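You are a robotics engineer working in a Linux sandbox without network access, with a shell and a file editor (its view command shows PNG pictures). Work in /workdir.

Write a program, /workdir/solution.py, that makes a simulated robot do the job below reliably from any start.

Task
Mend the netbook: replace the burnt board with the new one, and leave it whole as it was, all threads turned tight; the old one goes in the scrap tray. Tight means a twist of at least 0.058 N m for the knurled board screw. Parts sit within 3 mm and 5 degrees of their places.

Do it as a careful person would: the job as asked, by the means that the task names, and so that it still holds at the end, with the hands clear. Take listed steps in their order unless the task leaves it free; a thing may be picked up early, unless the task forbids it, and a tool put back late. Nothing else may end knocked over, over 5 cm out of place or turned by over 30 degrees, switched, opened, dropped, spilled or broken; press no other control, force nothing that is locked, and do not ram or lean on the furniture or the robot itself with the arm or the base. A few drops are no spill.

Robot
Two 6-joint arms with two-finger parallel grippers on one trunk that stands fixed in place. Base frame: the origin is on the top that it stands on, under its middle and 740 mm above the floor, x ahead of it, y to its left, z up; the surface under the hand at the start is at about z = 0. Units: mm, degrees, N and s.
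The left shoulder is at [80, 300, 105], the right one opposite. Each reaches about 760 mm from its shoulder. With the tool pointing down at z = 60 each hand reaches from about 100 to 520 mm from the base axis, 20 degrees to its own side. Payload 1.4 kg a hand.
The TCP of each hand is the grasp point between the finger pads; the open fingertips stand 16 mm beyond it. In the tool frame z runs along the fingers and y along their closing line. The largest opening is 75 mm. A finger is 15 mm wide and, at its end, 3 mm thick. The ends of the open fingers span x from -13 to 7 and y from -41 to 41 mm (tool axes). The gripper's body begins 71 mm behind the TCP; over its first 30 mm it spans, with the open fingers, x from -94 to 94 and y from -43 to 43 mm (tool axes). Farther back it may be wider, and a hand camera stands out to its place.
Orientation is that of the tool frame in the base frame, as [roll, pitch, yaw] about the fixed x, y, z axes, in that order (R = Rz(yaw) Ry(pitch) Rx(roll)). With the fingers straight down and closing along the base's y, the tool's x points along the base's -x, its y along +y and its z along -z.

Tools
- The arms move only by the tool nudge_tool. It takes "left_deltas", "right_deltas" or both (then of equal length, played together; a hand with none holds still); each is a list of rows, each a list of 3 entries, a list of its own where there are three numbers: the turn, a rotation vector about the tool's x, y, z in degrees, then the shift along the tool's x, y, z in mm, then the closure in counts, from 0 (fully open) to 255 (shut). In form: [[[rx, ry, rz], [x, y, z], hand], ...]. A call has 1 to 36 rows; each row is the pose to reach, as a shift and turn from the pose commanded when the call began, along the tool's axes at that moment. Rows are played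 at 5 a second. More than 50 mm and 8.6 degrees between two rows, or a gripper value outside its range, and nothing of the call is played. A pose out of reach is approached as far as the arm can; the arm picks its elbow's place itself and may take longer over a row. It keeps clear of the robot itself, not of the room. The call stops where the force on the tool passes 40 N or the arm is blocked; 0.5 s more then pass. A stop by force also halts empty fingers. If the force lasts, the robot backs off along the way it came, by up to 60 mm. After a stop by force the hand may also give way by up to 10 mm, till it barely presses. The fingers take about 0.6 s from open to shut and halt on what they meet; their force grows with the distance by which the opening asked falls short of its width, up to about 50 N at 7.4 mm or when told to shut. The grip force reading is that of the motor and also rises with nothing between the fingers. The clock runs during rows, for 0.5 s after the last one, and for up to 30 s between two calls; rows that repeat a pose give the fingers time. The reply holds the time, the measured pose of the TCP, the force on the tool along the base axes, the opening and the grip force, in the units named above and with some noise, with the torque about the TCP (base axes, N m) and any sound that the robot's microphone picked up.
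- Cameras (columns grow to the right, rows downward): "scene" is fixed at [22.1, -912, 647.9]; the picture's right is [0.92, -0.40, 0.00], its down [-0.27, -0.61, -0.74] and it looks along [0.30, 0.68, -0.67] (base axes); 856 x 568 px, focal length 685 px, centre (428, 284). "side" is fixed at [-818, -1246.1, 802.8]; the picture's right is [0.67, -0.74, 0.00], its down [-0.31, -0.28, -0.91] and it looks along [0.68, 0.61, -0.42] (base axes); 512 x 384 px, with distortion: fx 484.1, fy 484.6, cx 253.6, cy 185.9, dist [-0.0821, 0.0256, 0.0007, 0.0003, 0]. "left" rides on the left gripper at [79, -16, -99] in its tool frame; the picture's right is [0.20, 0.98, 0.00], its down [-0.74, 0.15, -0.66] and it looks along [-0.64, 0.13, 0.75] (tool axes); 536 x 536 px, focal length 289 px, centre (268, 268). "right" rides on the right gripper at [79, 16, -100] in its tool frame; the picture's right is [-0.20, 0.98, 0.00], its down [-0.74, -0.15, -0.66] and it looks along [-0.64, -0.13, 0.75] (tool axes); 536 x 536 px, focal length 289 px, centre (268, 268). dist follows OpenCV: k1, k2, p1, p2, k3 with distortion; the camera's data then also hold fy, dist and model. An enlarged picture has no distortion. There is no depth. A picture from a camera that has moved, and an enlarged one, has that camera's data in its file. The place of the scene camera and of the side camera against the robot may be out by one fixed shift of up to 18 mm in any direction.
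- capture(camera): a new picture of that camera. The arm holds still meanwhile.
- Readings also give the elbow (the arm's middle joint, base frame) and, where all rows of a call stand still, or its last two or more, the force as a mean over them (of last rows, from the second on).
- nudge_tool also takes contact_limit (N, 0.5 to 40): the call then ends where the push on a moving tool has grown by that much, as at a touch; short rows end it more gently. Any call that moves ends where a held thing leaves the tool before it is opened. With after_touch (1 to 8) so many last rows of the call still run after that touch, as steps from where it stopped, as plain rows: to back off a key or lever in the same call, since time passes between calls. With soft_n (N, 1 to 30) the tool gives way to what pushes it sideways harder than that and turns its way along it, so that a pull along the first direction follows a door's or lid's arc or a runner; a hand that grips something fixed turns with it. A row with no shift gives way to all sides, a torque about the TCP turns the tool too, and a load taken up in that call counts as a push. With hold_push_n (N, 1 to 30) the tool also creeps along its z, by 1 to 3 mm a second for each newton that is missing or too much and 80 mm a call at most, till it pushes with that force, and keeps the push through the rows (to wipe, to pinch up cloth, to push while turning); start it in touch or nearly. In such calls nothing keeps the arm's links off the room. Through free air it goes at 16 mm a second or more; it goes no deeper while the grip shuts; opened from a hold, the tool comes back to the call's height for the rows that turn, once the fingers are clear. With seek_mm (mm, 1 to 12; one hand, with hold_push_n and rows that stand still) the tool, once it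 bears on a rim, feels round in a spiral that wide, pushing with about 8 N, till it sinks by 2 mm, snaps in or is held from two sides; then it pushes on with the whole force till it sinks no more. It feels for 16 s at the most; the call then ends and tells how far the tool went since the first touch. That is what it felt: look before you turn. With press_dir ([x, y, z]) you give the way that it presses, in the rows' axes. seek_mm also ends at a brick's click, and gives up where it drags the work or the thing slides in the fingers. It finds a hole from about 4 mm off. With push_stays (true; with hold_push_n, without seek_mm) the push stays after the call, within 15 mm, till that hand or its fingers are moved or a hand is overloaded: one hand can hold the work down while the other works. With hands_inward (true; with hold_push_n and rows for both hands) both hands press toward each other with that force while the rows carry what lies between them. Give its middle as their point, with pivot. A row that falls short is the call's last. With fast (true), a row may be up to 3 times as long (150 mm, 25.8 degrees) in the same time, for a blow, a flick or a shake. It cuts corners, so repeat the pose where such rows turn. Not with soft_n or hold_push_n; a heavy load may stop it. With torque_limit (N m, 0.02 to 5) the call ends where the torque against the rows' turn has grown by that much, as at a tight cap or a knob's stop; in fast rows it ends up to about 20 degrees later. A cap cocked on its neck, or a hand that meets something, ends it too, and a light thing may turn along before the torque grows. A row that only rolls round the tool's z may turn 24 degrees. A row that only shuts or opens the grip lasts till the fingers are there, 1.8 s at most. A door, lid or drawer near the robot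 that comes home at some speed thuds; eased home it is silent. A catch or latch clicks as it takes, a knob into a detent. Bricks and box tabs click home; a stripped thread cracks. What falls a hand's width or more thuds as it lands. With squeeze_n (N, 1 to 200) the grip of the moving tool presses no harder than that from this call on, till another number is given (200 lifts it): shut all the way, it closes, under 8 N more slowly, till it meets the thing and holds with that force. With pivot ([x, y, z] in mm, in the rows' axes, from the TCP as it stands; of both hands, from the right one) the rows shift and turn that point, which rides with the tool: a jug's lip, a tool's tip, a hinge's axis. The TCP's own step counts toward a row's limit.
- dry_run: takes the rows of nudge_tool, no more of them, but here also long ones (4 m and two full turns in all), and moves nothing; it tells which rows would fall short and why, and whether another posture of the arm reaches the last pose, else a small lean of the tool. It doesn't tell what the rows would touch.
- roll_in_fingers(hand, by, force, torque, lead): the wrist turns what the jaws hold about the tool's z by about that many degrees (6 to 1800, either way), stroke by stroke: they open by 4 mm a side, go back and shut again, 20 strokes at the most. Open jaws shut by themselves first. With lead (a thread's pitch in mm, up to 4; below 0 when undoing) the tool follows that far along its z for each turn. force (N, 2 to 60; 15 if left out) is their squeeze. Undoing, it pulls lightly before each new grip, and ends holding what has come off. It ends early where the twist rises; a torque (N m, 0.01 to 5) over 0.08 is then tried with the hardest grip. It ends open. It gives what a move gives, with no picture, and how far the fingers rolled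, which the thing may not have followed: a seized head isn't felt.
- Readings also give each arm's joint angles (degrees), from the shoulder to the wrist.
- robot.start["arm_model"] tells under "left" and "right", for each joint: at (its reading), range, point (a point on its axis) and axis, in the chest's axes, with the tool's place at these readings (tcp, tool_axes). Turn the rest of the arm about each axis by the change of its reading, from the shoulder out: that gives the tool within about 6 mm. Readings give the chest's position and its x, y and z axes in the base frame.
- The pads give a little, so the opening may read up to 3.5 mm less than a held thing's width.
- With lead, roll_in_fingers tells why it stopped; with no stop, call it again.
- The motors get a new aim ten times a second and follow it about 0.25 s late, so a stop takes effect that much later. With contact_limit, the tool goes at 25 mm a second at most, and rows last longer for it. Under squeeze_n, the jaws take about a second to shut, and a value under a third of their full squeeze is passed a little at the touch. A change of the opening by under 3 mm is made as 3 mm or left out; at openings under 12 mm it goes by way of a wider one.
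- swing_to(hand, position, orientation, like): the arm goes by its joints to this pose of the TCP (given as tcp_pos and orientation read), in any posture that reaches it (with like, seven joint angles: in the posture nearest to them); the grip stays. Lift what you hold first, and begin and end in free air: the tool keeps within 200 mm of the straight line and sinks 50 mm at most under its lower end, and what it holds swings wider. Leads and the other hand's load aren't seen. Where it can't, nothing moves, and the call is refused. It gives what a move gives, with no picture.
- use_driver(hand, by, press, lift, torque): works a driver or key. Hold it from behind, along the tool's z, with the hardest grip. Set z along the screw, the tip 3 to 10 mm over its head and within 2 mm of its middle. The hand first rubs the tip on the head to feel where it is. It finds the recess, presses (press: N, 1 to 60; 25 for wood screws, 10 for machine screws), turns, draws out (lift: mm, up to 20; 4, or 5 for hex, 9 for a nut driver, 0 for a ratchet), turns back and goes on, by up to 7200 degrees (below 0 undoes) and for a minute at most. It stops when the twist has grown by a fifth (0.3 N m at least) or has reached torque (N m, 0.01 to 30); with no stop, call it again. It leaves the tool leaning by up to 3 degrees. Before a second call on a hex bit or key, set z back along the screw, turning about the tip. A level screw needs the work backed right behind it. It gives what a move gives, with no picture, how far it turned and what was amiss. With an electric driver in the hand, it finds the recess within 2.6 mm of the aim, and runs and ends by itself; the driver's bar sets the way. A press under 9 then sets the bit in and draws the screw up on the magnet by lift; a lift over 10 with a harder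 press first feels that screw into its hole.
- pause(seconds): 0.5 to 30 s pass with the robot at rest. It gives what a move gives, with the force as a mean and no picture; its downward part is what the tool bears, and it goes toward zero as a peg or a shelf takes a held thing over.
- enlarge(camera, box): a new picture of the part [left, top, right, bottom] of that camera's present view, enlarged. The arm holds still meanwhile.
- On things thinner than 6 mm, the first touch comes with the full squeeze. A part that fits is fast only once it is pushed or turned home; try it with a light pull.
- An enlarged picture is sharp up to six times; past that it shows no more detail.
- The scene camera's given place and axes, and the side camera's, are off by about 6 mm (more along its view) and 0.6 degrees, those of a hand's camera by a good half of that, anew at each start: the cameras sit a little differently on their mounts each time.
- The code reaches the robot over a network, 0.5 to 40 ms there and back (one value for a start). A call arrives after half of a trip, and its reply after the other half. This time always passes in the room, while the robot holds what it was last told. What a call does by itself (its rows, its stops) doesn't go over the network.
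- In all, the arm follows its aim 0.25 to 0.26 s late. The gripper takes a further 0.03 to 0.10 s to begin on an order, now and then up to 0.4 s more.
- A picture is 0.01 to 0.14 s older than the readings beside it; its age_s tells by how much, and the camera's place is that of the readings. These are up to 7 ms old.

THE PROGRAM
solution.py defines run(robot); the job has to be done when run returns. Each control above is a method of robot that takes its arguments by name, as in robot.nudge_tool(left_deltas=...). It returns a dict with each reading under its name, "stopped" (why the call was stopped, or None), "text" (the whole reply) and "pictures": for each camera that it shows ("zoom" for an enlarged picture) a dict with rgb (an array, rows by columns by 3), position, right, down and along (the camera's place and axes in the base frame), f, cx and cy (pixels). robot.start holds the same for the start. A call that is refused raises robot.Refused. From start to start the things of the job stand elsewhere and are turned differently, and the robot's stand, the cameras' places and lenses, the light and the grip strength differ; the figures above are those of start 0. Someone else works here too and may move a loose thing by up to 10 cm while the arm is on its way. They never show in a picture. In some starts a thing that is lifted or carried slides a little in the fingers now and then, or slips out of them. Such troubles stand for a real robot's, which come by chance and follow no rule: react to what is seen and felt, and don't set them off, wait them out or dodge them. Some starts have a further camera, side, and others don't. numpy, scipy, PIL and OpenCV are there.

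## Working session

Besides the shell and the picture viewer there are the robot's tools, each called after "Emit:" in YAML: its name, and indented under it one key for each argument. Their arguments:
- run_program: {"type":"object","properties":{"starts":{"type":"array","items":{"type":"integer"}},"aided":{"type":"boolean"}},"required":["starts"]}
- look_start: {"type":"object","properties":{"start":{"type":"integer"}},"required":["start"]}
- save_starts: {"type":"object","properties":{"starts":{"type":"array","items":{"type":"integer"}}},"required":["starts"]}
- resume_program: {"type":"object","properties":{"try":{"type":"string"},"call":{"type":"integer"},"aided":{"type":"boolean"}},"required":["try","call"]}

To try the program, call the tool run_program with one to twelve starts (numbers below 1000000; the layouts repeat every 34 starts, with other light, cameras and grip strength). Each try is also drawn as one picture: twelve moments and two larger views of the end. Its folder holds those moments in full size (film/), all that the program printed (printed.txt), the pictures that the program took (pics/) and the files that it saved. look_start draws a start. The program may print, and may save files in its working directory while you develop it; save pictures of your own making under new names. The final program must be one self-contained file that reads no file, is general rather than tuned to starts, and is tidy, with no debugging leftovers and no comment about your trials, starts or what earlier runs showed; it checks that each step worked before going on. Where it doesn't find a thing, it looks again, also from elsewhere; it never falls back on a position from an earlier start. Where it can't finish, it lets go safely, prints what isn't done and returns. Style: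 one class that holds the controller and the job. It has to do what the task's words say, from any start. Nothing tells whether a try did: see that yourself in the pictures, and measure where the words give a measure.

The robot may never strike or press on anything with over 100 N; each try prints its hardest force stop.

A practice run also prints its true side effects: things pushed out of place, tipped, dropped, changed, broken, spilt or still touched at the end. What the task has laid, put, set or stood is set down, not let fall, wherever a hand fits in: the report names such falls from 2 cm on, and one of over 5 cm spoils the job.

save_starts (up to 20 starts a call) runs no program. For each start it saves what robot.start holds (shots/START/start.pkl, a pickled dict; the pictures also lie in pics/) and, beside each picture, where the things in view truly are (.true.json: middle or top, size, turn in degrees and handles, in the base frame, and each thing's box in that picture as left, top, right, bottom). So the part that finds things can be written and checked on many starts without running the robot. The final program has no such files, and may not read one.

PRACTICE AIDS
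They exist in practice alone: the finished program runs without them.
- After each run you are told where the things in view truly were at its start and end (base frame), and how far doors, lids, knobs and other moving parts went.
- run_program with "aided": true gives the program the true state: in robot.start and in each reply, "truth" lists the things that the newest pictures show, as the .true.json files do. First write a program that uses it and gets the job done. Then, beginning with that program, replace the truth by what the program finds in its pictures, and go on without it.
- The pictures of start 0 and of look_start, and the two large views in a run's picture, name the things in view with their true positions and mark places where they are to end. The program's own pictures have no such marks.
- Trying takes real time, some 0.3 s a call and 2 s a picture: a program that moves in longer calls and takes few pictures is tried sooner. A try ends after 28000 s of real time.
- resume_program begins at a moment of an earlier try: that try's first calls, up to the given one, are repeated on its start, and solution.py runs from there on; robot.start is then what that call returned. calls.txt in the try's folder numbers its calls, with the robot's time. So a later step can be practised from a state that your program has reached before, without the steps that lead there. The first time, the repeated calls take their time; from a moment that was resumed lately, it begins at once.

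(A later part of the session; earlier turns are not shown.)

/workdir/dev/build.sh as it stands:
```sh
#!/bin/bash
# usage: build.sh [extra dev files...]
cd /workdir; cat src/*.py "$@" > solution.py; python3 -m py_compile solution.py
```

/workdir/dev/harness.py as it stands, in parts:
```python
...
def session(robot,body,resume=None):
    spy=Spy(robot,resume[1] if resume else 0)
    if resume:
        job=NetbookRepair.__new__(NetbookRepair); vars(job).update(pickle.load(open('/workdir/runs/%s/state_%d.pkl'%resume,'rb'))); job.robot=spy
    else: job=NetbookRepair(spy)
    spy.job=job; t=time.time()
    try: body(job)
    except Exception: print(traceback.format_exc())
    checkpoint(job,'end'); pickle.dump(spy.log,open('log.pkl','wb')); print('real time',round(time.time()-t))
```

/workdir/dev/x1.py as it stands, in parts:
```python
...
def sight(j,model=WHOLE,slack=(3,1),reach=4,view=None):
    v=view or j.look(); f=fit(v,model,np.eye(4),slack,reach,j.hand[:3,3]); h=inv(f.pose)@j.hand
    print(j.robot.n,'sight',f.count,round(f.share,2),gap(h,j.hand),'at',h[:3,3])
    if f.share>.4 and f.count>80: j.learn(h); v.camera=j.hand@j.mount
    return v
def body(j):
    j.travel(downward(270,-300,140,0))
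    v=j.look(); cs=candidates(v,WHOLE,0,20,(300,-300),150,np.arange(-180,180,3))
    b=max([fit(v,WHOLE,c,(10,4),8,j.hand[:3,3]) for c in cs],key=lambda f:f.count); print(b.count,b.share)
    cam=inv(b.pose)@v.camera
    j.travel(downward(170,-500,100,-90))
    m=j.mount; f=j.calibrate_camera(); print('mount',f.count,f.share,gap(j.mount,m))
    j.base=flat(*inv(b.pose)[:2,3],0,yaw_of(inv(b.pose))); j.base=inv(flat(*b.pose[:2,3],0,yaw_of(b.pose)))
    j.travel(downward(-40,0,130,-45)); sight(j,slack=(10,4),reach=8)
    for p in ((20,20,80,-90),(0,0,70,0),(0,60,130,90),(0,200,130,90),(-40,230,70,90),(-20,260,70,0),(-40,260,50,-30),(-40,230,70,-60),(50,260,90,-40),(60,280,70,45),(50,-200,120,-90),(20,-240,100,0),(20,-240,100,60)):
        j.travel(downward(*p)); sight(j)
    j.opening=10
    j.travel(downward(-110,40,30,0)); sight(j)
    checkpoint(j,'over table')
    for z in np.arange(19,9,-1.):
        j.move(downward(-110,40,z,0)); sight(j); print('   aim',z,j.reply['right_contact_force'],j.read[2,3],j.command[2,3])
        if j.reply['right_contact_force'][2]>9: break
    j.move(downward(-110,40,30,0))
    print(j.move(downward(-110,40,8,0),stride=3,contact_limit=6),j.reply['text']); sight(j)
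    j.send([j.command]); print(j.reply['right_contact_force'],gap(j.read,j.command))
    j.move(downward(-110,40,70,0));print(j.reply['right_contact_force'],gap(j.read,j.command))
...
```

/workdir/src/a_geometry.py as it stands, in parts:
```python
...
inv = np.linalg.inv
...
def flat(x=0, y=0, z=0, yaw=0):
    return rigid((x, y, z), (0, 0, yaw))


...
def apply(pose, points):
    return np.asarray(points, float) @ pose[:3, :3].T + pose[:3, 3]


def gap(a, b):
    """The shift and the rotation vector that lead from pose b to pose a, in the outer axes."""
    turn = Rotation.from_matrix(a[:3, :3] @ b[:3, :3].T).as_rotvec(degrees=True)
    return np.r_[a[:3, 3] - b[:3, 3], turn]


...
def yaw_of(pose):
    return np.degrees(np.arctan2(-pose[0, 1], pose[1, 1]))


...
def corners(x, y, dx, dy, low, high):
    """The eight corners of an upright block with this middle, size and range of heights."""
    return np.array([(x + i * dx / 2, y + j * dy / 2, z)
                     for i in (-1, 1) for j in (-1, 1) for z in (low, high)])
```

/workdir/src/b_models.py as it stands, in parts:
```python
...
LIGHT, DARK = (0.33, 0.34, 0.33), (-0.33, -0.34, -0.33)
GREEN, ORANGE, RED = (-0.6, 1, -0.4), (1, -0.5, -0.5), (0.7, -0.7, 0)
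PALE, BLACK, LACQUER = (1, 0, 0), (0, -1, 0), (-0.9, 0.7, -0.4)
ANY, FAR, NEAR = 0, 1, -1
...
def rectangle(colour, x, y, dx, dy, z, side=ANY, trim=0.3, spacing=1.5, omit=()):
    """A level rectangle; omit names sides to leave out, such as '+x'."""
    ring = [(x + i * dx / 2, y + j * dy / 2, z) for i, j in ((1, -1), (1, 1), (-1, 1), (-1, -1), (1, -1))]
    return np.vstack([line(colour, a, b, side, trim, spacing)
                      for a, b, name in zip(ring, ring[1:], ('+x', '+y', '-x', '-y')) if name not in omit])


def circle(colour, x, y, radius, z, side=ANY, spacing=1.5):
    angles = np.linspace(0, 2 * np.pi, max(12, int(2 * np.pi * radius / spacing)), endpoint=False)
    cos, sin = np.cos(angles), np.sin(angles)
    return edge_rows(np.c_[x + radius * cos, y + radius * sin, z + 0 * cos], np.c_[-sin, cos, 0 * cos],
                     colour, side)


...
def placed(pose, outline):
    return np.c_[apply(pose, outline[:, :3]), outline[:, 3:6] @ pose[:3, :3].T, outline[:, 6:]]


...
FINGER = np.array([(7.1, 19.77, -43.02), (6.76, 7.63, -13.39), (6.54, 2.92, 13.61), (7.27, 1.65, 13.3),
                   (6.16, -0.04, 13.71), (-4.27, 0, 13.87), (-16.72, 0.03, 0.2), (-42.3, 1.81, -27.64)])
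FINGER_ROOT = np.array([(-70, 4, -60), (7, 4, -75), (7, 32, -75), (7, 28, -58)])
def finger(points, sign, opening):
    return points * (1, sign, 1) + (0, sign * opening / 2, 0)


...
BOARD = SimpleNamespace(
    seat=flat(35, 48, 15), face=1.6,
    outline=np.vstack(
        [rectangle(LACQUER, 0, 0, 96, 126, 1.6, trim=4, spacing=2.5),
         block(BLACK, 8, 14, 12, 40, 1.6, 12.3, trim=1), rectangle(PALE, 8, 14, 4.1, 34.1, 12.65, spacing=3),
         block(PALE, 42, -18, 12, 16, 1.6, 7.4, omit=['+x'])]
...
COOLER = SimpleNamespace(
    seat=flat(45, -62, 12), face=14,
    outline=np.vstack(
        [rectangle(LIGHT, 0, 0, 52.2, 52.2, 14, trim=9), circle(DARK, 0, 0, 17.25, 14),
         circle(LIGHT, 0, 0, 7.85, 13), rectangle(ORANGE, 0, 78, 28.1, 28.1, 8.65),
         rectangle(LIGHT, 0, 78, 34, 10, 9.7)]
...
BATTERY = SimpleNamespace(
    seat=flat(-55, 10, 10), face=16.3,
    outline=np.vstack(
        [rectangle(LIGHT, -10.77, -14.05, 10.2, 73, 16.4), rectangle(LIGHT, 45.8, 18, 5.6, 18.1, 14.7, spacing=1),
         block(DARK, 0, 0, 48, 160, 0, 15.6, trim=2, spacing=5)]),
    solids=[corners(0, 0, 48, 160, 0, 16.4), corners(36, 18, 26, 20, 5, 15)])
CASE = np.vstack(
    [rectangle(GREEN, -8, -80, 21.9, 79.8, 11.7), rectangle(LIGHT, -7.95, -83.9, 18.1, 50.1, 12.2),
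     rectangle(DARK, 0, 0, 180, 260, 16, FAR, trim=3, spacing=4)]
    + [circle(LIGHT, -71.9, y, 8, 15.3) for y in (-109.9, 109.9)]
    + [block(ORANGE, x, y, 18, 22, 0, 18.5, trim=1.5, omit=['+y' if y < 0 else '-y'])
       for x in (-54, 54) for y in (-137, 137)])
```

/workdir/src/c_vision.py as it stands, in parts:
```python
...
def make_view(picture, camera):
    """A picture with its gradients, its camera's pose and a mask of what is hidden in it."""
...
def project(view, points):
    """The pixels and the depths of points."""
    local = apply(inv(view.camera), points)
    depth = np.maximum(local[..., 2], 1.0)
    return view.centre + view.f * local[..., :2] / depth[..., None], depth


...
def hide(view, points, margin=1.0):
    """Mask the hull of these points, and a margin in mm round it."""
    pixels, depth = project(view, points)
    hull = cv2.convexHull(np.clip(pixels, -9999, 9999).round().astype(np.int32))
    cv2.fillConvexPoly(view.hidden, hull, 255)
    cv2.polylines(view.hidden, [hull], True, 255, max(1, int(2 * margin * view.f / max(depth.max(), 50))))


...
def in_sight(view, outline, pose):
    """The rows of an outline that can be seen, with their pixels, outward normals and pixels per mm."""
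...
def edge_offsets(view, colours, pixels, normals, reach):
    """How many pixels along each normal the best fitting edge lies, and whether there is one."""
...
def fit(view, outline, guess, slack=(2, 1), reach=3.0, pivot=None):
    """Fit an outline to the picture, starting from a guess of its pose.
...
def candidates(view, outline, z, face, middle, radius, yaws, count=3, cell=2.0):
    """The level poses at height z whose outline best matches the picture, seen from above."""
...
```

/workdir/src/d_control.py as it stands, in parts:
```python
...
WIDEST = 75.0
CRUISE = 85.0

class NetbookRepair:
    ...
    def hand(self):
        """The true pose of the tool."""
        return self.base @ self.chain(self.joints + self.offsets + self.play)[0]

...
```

View /workdir/view/m1.jpg

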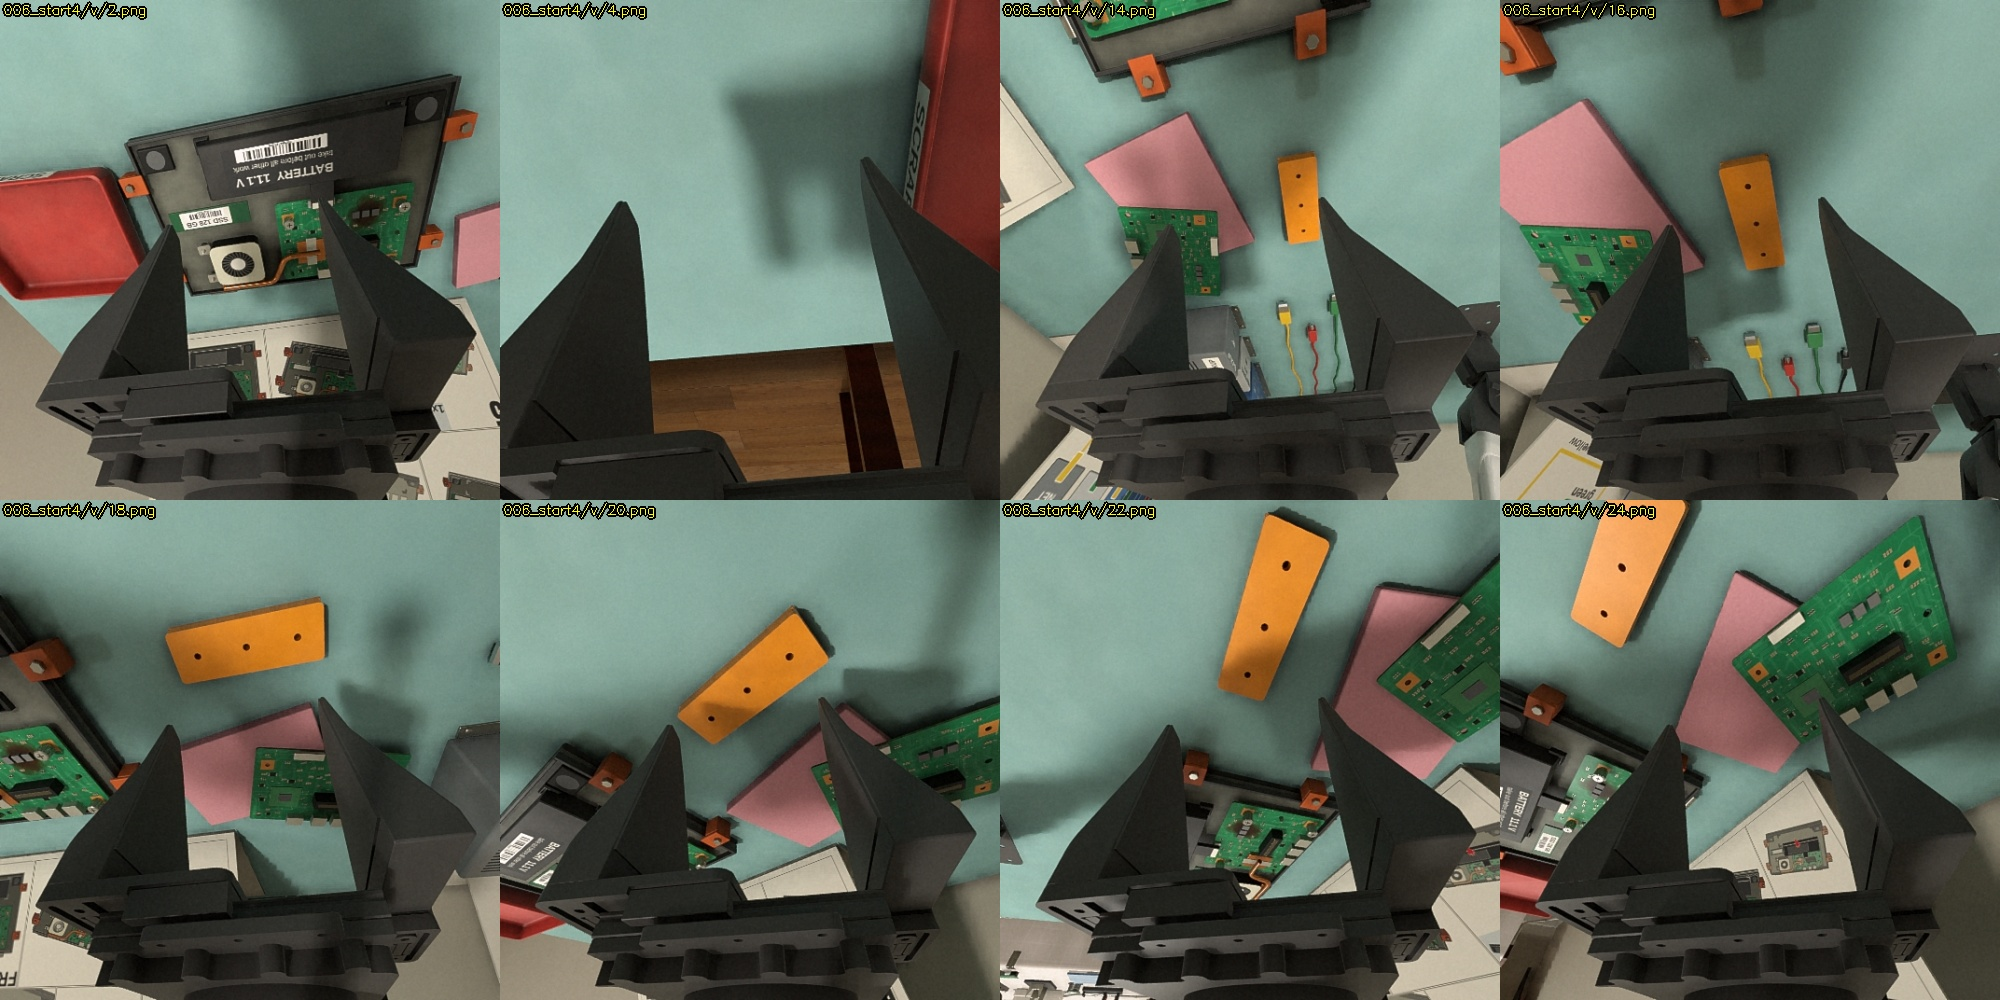

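```bash
cd /workdir && sed -i 's/^CRUISE = 85.0/CRUISE = 75.0/' src/d_control.py && python3 - <<'E'
s=open('dev/x1.py').read()
s=s.replace("(0,200,130,90),(-40,230,70,90),(-20,260,70,0),(-40,260,50,-30),(-40,230,70,-60),(50,260,90,-40),(60,280,70,45),(50,-200,120,-90),(20,-240,100,0),(20,-240,100,60)","(0,310,75,100),(30,260,80,0),(10,240,50,-50),(0,220,70,-60),(50,240,90,-40),(10,-200,120,-90),(20,-200,130,0),(20,-180,100,50),(0,-140,130,80)").replace("f.share>.4 and f.count>80","f.share>.5 and f.count>300")
open('dev/x1.py','w').write(s)
E
dev/build.sh dev/harness.py dev/x1.py
```

```text
(no output)
```

Emit:
run_program:
  starts: [4]
  aided: true

```text
start 4: the program ran to its end; ended at 57 s after 51 calls; force stops 0; side effects: none; picture: runs/007_start4/film.png
truly, at the start (base frame, mm): new board middle [433.0, 35.0, 16.0], turned -104.0 degrees; knurled board screw middle [403.0, -167.0, 19.0], turned -90.0 degrees; knurled board screw middle [336.0, -167.0, 19.0], turned -90.0 degrees; knurled board screw middle [336.0, -272.0, 19.0], turned -90.0 degrees; netbook cooler middle [382.0, -303.0, 20.0], turned -90.0 degrees; netbook battery middle [289.0, -257.0, 18.0], turned -90.0 degrees; burnt board middle [366.0, -219.0, 21.0], turned -90.0 degrees; scrap top [321.0, -513.0, 4.0], turned -95.0 degrees; red power plug middle [292.0, 223.0, 6.0], turned 180.0 degrees; yellow network plug middle [327.0, 167.0, 7.0], turned 180.0 degrees; netbook leaflet middle [598.0, -269.0, 133.0], turned -88.0 degrees; wiring chart middle [603.0, 375.0, 133.0], turned -90.0 degrees; black power plug middle [222.0, 218.0, 6.0], turned 180.0 degrees; green data plug middle [257.0, 163.0, 5.0], turned 180.0 degrees; scrap tray middle [321.0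, -513.0, 13.0], turned -95.0 degrees; blue data plug middle [187.0, 173.0, 5.0], turned 180.0 degrees
truly, at the end (base frame, mm): new board middle [433.0, 35.0, 16.0], turned -104.0 degrees; knurled board screw middle [403.0, -167.0, 19.0], turned -90.0 degrees; knurled board screw middle [336.0, -167.0, 19.0], turned -90.0 degrees; knurled board screw middle [336.0, -272.0, 19.0], turned -90.0 degrees; netbook cooler middle [382.0, -303.0, 20.0], turned -90.0 degrees; netbook battery middle [289.0, -257.0, 18.0], turned -90.0 degrees; burnt board middle [366.0, -219.0, 21.0], turned -90.0 degrees; scrap top [321.0, -513.0, 4.0], turned -95.0 degrees; red power plug middle [292.0, 223.0, 6.0], turned 180.0 degrees; yellow network plug middle [327.0, 167.0, 7.0], turned 180.0 degrees; wiring chart middle [603.0, 375.0, 133.0], turned -90.0 degrees; black power plug middle [222.0, 218.0, 6.0], turned 180.0 degrees; green data plug middle [257.0, 163.0, 5.0], turned 180.0 degrees; blue data plug middle [187.0, 173.0, 5.0], turned 180.0 degrees; foam pad middle [408.0, -25.0, 5.0], turned -78.0 degrees; scrap tray middle [321.0, -513.0, 13.0], turned -95.0 degrees
-198.23  115.02]
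26 sight 445 0.81 [-0.11  1.09  0.12  0.31  0.03 -0.25] at [  19.98 -199.03  129.3 ]
28 sight 576 0.81 [ 0.2   1.26 -0.74  0.55  0.14  0.01] at [  19.96 -179.87   99.17]
30 sight 997 0.73 [ 0.21  0.5  -0.17  0.35  0.24 -0.02] at [   0.16 -138.46  129.29]
32 sight 286 0.51 [ 0.76  0.15 -0.02  0.17 -0.35  0.31] at [-109.35   41.45   31.91]
## checkpoint over table call 32 t 45.8
34 sight 243 0.53 [ 1.4   0.12 -0.33 -0.1  -0.21 -0.06] at [-109.71   41.18   20.68]
   aim 19.0 [1.3, 0.3, 1.8] 24.1 22.017998481302584
36 sight 232 0.51 [ 1.68  0.24 -0.38 -0.08 -0.21  0.06] at [-109.75   41.11   19.04]
   aim 18.0 [0.1, -0.8, 1.8] 22.5 21.013297489949736
38 sight 234 0.52 [ 1.38  0.17 -0.43 -0.07 -0.22  0.07] at [-109.77   41.04   17.6 ]
   aim 17.0 [-0.1, 0.7, 1.5] 21.1 20.008532900038404
40 sight 235 0.53 [ 1.42  0.29 -0.36 -0.09 -0.16  0.08] at [-109.25   41.26   15.98]
   aim 16.0 [3.2, 1.5, 0.5] 19.4 19.00370438289275
42 sight 234 0.54 [ 1.34  0.42 -0.12 -0.09 -0.15  0.05] at [-109.15   41.31   14.73]
   aim 15.0 [-0.4, 0.2, 1.6] 17.9 17.9988116104484
44 sight 233 0.54 [ 1.19  0.42  0.01 -0.06 -0.16  0.12] at [-109.3    41.21   14.66]
   aim 14.0 [-0.9, 0.2, 3.1] 17.7 16.993854255376448
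46 sight 237 0.55 [ 1.21  0.54  0.3  -0.08 -0.16  0.09] at [-109.29   41.25   14.64]
   aim 13.0 [-0.2, 1.5, 10.1] 17.4 15.988831991211327
False clock: 54.7
left_tcp_pos: [398.8, 297.0, 122.3]
left_orientation: [-179.7, 0.2, -179.8]
left_contact_force: [-0.4, 0.3, -0.6]
left_moment: [0.01, 0.0, -0.03]
left_width: 75.1
left_finger_force: 0.0
left_joint angles: [0.3, 24.7, 0.0, 75.0, 80.1, 89.7, 0.5]
left_elbow: [190.1, 299.0, 344.9]
right_tcp_pos: [220.6, -218.5, 18.0]
right_orientation: [177.9, 4.9, 178.2]
right_contact_force: [0.0, 0.3, 1.8]
right_moment: [-0.03, -0.01, -0.03]
right_width: 10.4
right_finger_force: 0.0
right_joint angles: [21.4, -11.6, 0.0, 139.4, 46.9, 90.0, 23.1]
right_elbow: [29.0, -312.1, 364.0]
right joints allow a turn about the tool's z of: [100.0, -160.0]
chest position: [-0.1, 0.0, 105.0]
chest axes: [[1.0, 0.0, 0.0], [0.0, 1.0, 0.0], [0.0, 0.0, 1.0]]
stopped in row 8 (right hand): the force on the tool changed by as much as was asked; the commanded pose now lies on the row's line, as far along as the tool got
49 sight 242 0.55 [ 1.63  0.23 -0.37 -0.09 -0.16  0.06] at [-108.6    40.42   14.57]
[0.2, 0.0, 1.6] [0.1 0.  0.  0.  0.  0. ]
[1.0, 0.7, -2.7] [-0.9  -0.79 -1.28 -0.19 -0.01  0.04]
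## checkpoint end call 51 t 56.9
real time 52
```

```bash
cd /workdir && head -42 runs/007_start4/printed.txt
```

```text
958 0.7484375
mount 161 0.9640718562874252 [-0.45  2.38 -1.51 -0.12  0.04  0.09]
6 sight 1044 0.73 [11.04 -4.35 -1.87  0.65  4.77  0.25] at [-29.5   -4.58 126.83]
8 sight 978 0.74 [-0.35 -1.75 -0.06 -0.3   0.   -0.23] at [21.7  18.71 80.75]
10 sight 897 0.74 [ 0.81  0.95  0.36 -0.17  0.27 -0.06] at [ 1.1   0.29 71.09]
12 sight 674 0.71 [-1.2   0.78 -0.04 -0.72  0.06  0.02] at [ -1.63  61.89 128.61]
14 sight 0 0.0 [0. 0. 0. 0. 0. 0.] at [  1.06 311.98  76.63]
16 sight 120 0.4 [ 2.05 -1.64 -6.   -1.98  0.31 -0.  ] at [ 31.85 257.64  72.92]
18 sight 172 0.41 [-2.05  1.11 -2.74 -1.99  0.15  0.92] at [  7.15 240.46  49.24]
20 sight 390 0.6 [ 1.69 -1.93 -1.26 -0.71  0.31 -0.04] at [  0.54 217.88  68.25]
22 sight 345 0.56 [-0.61 -0.69  2.21 -0.01 -0.46  0.04] at [ 50.42 239.63  92.62]
24 sight 112 0.55 [ 1.21  0.06 -5.22  0.55  1.85 -0.65] at [   9.32 -198.23  115.02]
26 sight 445 0.81 [-0.11  1.09  0.12  0.31  0.03 -0.25] at [  19.98 -199.03  129.3 ]
28 sight 576 0.81 [ 0.2   1.26 -0.74  0.55  0.14  0.01] at [  19.96 -179.87   99.17]
30 sight 997 0.73 [ 0.21  0.5  -0.17  0.35  0.24 -0.02] at [   0.16 -138.46  129.29]
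32 sight 286 0.51 [ 0.76  0.15 -0.02  0.17 -0.35  0.31] at [-109.35   41.45   31.91]
## checkpoint over table call 32 t 45.8
34 sight 243 0.53 [ 1.4   0.12 -0.33 -0.1  -0.21 -0.06] at [-109.71   41.18   20.68]
   aim 19.0 [1.3, 0.3, 1.8] 24.1 22.017998481302584
36 sight 232 0.51 [ 1.68  0.24 -0.38 -0.08 -0.21  0.06] at [-109.75   41.11   19.04]
   aim 18.0 [0.1, -0.8, 1.8] 22.5 21.013297489949736
38 sight 234 0.52 [ 1.38  0.17 -0.43 -0.07 -0.22  0.07] at [-109.77   41.04   17.6 ]
   aim 17.0 [-0.1, 0.7, 1.5] 21.1 20.008532900038404
40 sight 235 0.53 [ 1.42  0.29 -0.36 -0.09 -0.16  0.08] at [-109.25   41.26   15.98]
   aim 16.0 [3.2, 1.5, 0.5] 19.4 19.00370438289275
42 sight 234 0.54 [ 1.34  0.42 -0.12 -0.09 -0.15  0.05] at [-109.15   41.31   14.73]
   aim 15.0 [-0.4, 0.2, 1.6] 17.9 17.9988116104484
44 sight 233 0.54 [ 1.19  0.42  0.01 -0.06 -0.16  0.12] at [-109.3    41.21   14.66]
   aim 14.0 [-0.9, 0.2, 3.1] 17.7 16.993854255376448
46 sight 237 0.55 [ 1.21  0.54  0.3  -0.08 -0.16  0.09] at [-109.29   41.25   14.64]
   aim 13.0 [-0.2, 1.5, 10.1] 17.4 15.988831991211327
False clock: 54.7
left_tcp_pos: [398.8, 297.0, 122.3]
left_orientation: [-179.7, 0.2, -179.8]
left_contact_force: [-0.4, 0.3, -0.6]
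left_moment: [0.01, 0.0, -0.03]
left_width: 75.1
left_finger_force: 0.0
left_joint angles: [0.3, 24.7, 0.0, 75.0, 80.1, 89.7, 0.5]
left_elbow: [190.1, 299.0, 344.9]
right_tcp_pos: [220.6, -218.5, 18.0]
right_orientation: [177.9, 4.9, 178.2]
```

```bash
cd /workdir && cat > dev/tools.py <<'E'
import pickle,json,time,glob,sys
for f in sorted(glob.glob('/workdir/src/[abc]_*.py')): exec(open(f).read())
np.set_printoptions(precision=2,suppress=True,linewidth=200)
_logs={}
def rundir(run): return glob.glob('/workdir/runs/%s*'%run)[0] if not glob.glob('/workdir/runs/%s'%run) else '/workdir/runs/%s'%run
def getlog(run):
    if run not in _logs: _logs[run]={e['n']:e for e in pickle.load(open(rundir(run)+'/log.pkl','rb'))}
    return _logs[run]
def getview(run,n,mask=True):
    e=getlog(run)[n]; p=dict(e['pic'],rgb=cv2.imread(rundir(run)+'/v/%d.png'%n)[...,::-1]); h=e['hand']
    v=make_view(p,h@e['mount']); v.rgb=p['rgb']; v.hand=h; v.mount=e['mount']; v.width=e['width']
    if mask:
        for sign in (-1,1):
            for part in (FINGER[1:7], np.vstack([FINGER[[0, 1, 6, 7]], FINGER_ROOT])): hide(v, apply(h, finger(part, sign, e['width'])))
        hide(v, apply(h, corners(-43, 0, 104, 130, -95, -69)))
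    return v
def overlay(v,items,s=1.5):
    im=cv2.resize(v.rgb[...,::-1],None,fx=s,fy=s,interpolation=cv2.INTER_CUBIC)
    for o,T in items:
        rows,px,n,sc=in_sight(v,o,T)
        if not len(px): continue
        off,ok=edge_offsets(v,rows[:,6:9],px,n,np.maximum(.8*sc,1.5)); ok&=abs(off/sc)<1.6*np.maximum(.25,.5/sc)
        for u,k in zip((px+.5)*s,ok): cv2.circle(im,(int(u[0]),int(u[1])),1,(255,255,0) if k else (0,0,255),-1)
    return im
def tile(ims,cols,out='/workdir/view/m1.jpg'):
    ims=list(ims); ims+=[np.zeros_like(ims[0])]*(-len(ims)%cols)
    cv2.imwrite(out,np.vstack([np.hstack(ims[i:i+cols]) for i in range(0,len(ims),cols)]),[cv2.IMWRITE_JPEG_QUALITY,90])
def shape_fit(views,fn,x0,spans=(5,3,2,1,.8),prior=.02):
    """fn(x)->outline with a constant number of rows"""
    x=np.array(x0,float)
    for span in spans:
        O=fn(x); O=np.c_[O,np.arange(len(O))]; M=[]
        for v in views:
            rows,px,n,sc=in_sight(v,O,np.eye(4))
            if len(rows)==0: continue
            off,ok=edge_offsets(v,rows[:,6:9],px,n,np.maximum(span*sc,1.5)); M.append((v,rows[ok,10].astype(int),(px+off[:,None]*n)[ok],n[ok],sc[ok]))
        def res(y):
            P=fn(y)[:,:3]; return np.concatenate([np.sum((project(v,P[i])[0]-e)*n,1)/sc for v,i,e,n,sc in M]+[(y-x0)*prior])
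        s=least_squares(res,x,loss='cauchy',f_scale=span/4); x=s.x
    return x,len(s.fun),float(np.median(abs(s.fun)))
def urect(col,x,y,dx,dy,z,side=ANY,n=20,trim=.08,omit=()):
    O=rectangle(col,0,0,1,1,0,side,trim,(1-2*trim)/n,omit); O[:,:3]=O[:,:3]*[dx,dy,1]+[x,y,z]; return O
def ucirc(col,x,y,r,z,side=ANY):
    O=circle(col,0,0,1,0,side,.3); O[:,:3]=O[:,:3]*r+[x,y,z]; return O
E
cat > dev/m2.py <<'E'
exec(open('/workdir/dev/tools.py').read())
C,R,cs=pickle.load(open('dev/r1.pkl','rb')); shots,log=pickle.load(open('runs/004_start0/data1.pkl','rb'))
V0=[]
for i in range(36):
    T=np.eye(4);T[:3,:3]=R[i//2];T[:3,3]=C[i//2]; v=make_view(shots[i],T); v.rgb=shots[i]['rgb']; V0.append(v)
print('case far',shape_fit(V0,lambda p:urect((.3,-.6,-.6),0,0,*p,FAR,40),[180,260,16],(2,1,.8)))
print('case near',shape_fit(V0,lambda p:urect((.3,-.6,-.6),0,0,*p,NEAR,40),[180,260,1],(3,2,1,.8)))
for nm,side,p0,om in (('top',FAR,[54,137,18,22,18.5],0),('foot',NEAR,[54,139,18,18,0],1)):
    print('clamp',nm,shape_fit(V0,lambda p:np.vstack([urect(ORANGE,i*p[0],j*p[1],p[2],p[3],p[4],side,8,omit=[['+y','-y'][j>0]]*om) for i in (-1,1) for j in (-1,1)]),p0,(2,1,.8)))
V=[getview('007',n) for n in (14,16,18,20,22)]
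B=flat(102,302.5,10,-14)
for v in V:
    f=fit(v,BOARD.outline,B,(2,.4),5,v.hand[:3,3]); print(f.count,f.share,gap(f.pose,B)); v.camera=B@inv(f.pose)@v.camera
def rack(p): return placed(flat(p[0],p[1],0,p[2]),np.vstack([urect(ORANGE,0,0,p[3],p[4],p[5],FAR),urect(ORANGE,0,0,p[3],p[4],0.5,NEAR)]+[ucirc(DARK,0,k*p[6],p[7],p[8]) for k in (-1,0,1)]))
c=candidates(V[1],rack([0,0,0,30,90,12,28,2.2,12]),0,12,(-30,260),80,np.arange(-90,90,4))[0]
r=shape_fit(V,rack,[c[0,3],c[1,3],yaw_of(c),30,90,12,28,2.2,12]); print('rack',r)
def pad(p): return placed(flat(p[0],p[1],0,p[2]),np.vstack([urect(RED,0,0,p[3],p[4],p[5],FAR),urect(RED,0,0,p[3],p[4],p[6],NEAR)]))
q=shape_fit(V,pad,[77,242.5,12,104,136,10,0]); print('pad',q)
def bd(p): return placed(B,np.vstack([urect(PALE,*p[:5],FAR,6),urect(PALE,*p[:4],1.6,NEAR,6),urect((.6,-1,.4),10,-32,p[5],p[6],p[7],ANY,6)]))
b=shape_fit(V,bd,[-44.5,-20,7,23,5,11,11,4],(2,1.5,1,.8)); print('conn,die',b)
W=[getview('007',n) for n in (24,26,28,30)]
WHOLE=np.vstack([CASE]+[placed(p.seat,p.outline) for p in (BOARD,COOLER,BATTERY)])
for v in W[1:]: v.camera=inv(fit(v,WHOLE,np.eye(4),(3,1),4,v.hand[:3,3]).pose)@v.camera
def tray(p): return placed(flat(p[0],p[1],0,p[2]),np.vstack([urect(RED,0,0,p[3],p[4],p[5],FAR),urect(RED,0,0,p[6],p[6]+25,p[7],NEAR)]))
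t=shape_fit(W,tray,[-10,-245.5,-5,140,165,26,138,1],prior=.3); print('tray',t)
tile([overlay(v,[(rack(r[0]),np.eye(4)),(pad(q[0]),np.eye(4)),(BOARD.outline,B),(bd(b[0]),np.eye(4)),(tray(t[0]),np.eye(4)),(WHOLE,np.eye(4))],1.2)[:480] for v in [V[0],V[1],V[4]]+W[:3]],3)
E
python3 dev/m2.py
```

```text
case far (array([179.92, 262.74,  14.53]), 1813, 0.2736774387585428)
case near (array([181.5 , 260.  ,   0.98]), 66, 0.015806898879415172)
clamp top (array([ 54.88, 136.71,  19.76,  21.89,  18.7 ]), 604, 0.07501247892292431)
clamp foot (array([ 54.97, 138.5 ,  15.02,  17.84,   0.2 ]), 126, 0.15716987259809828)
372 0.9051094890510949 [-1.67  2.25  0.93  0.62  0.49 -0.4 ]
214 0.740484429065744 [-0.83  2.88  0.82  0.77  0.11 -0.27]
152 0.6972477064220184 [-0.83  2.62  0.47  0.41  0.3  -0.45]
113 0.7337662337662337 [-0.17  2.82  1.19  0.61  0.13 -0.29]
365 0.8352402745995423 [ 1.11  1.57 -0.71  0.25  0.31 -0.33]
rack (array([-39.13, 261.29,   0.04,  32.43,  90.57,  11.74,  30.08,   1.92,  11.87]), 562, 0.12317373420344907)
pad (array([ 77.16, 242.26,  12.07, 103.97, 136.27,   8.85,   1.05]), 210, 0.09661095834111157)
conn,die (array([-42.86, -20.05,   5.93,  24.02,   4.4 ,  10.4 ,  12.1 ,   3.32]), 240, 0.04872896022342148)
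tray (array([  -9.78, -246.5 ,   -4.56,  140.5 ,  166.79,   24.57,  135.  ,    1.06]), 190, 0.11416140956647217)
```

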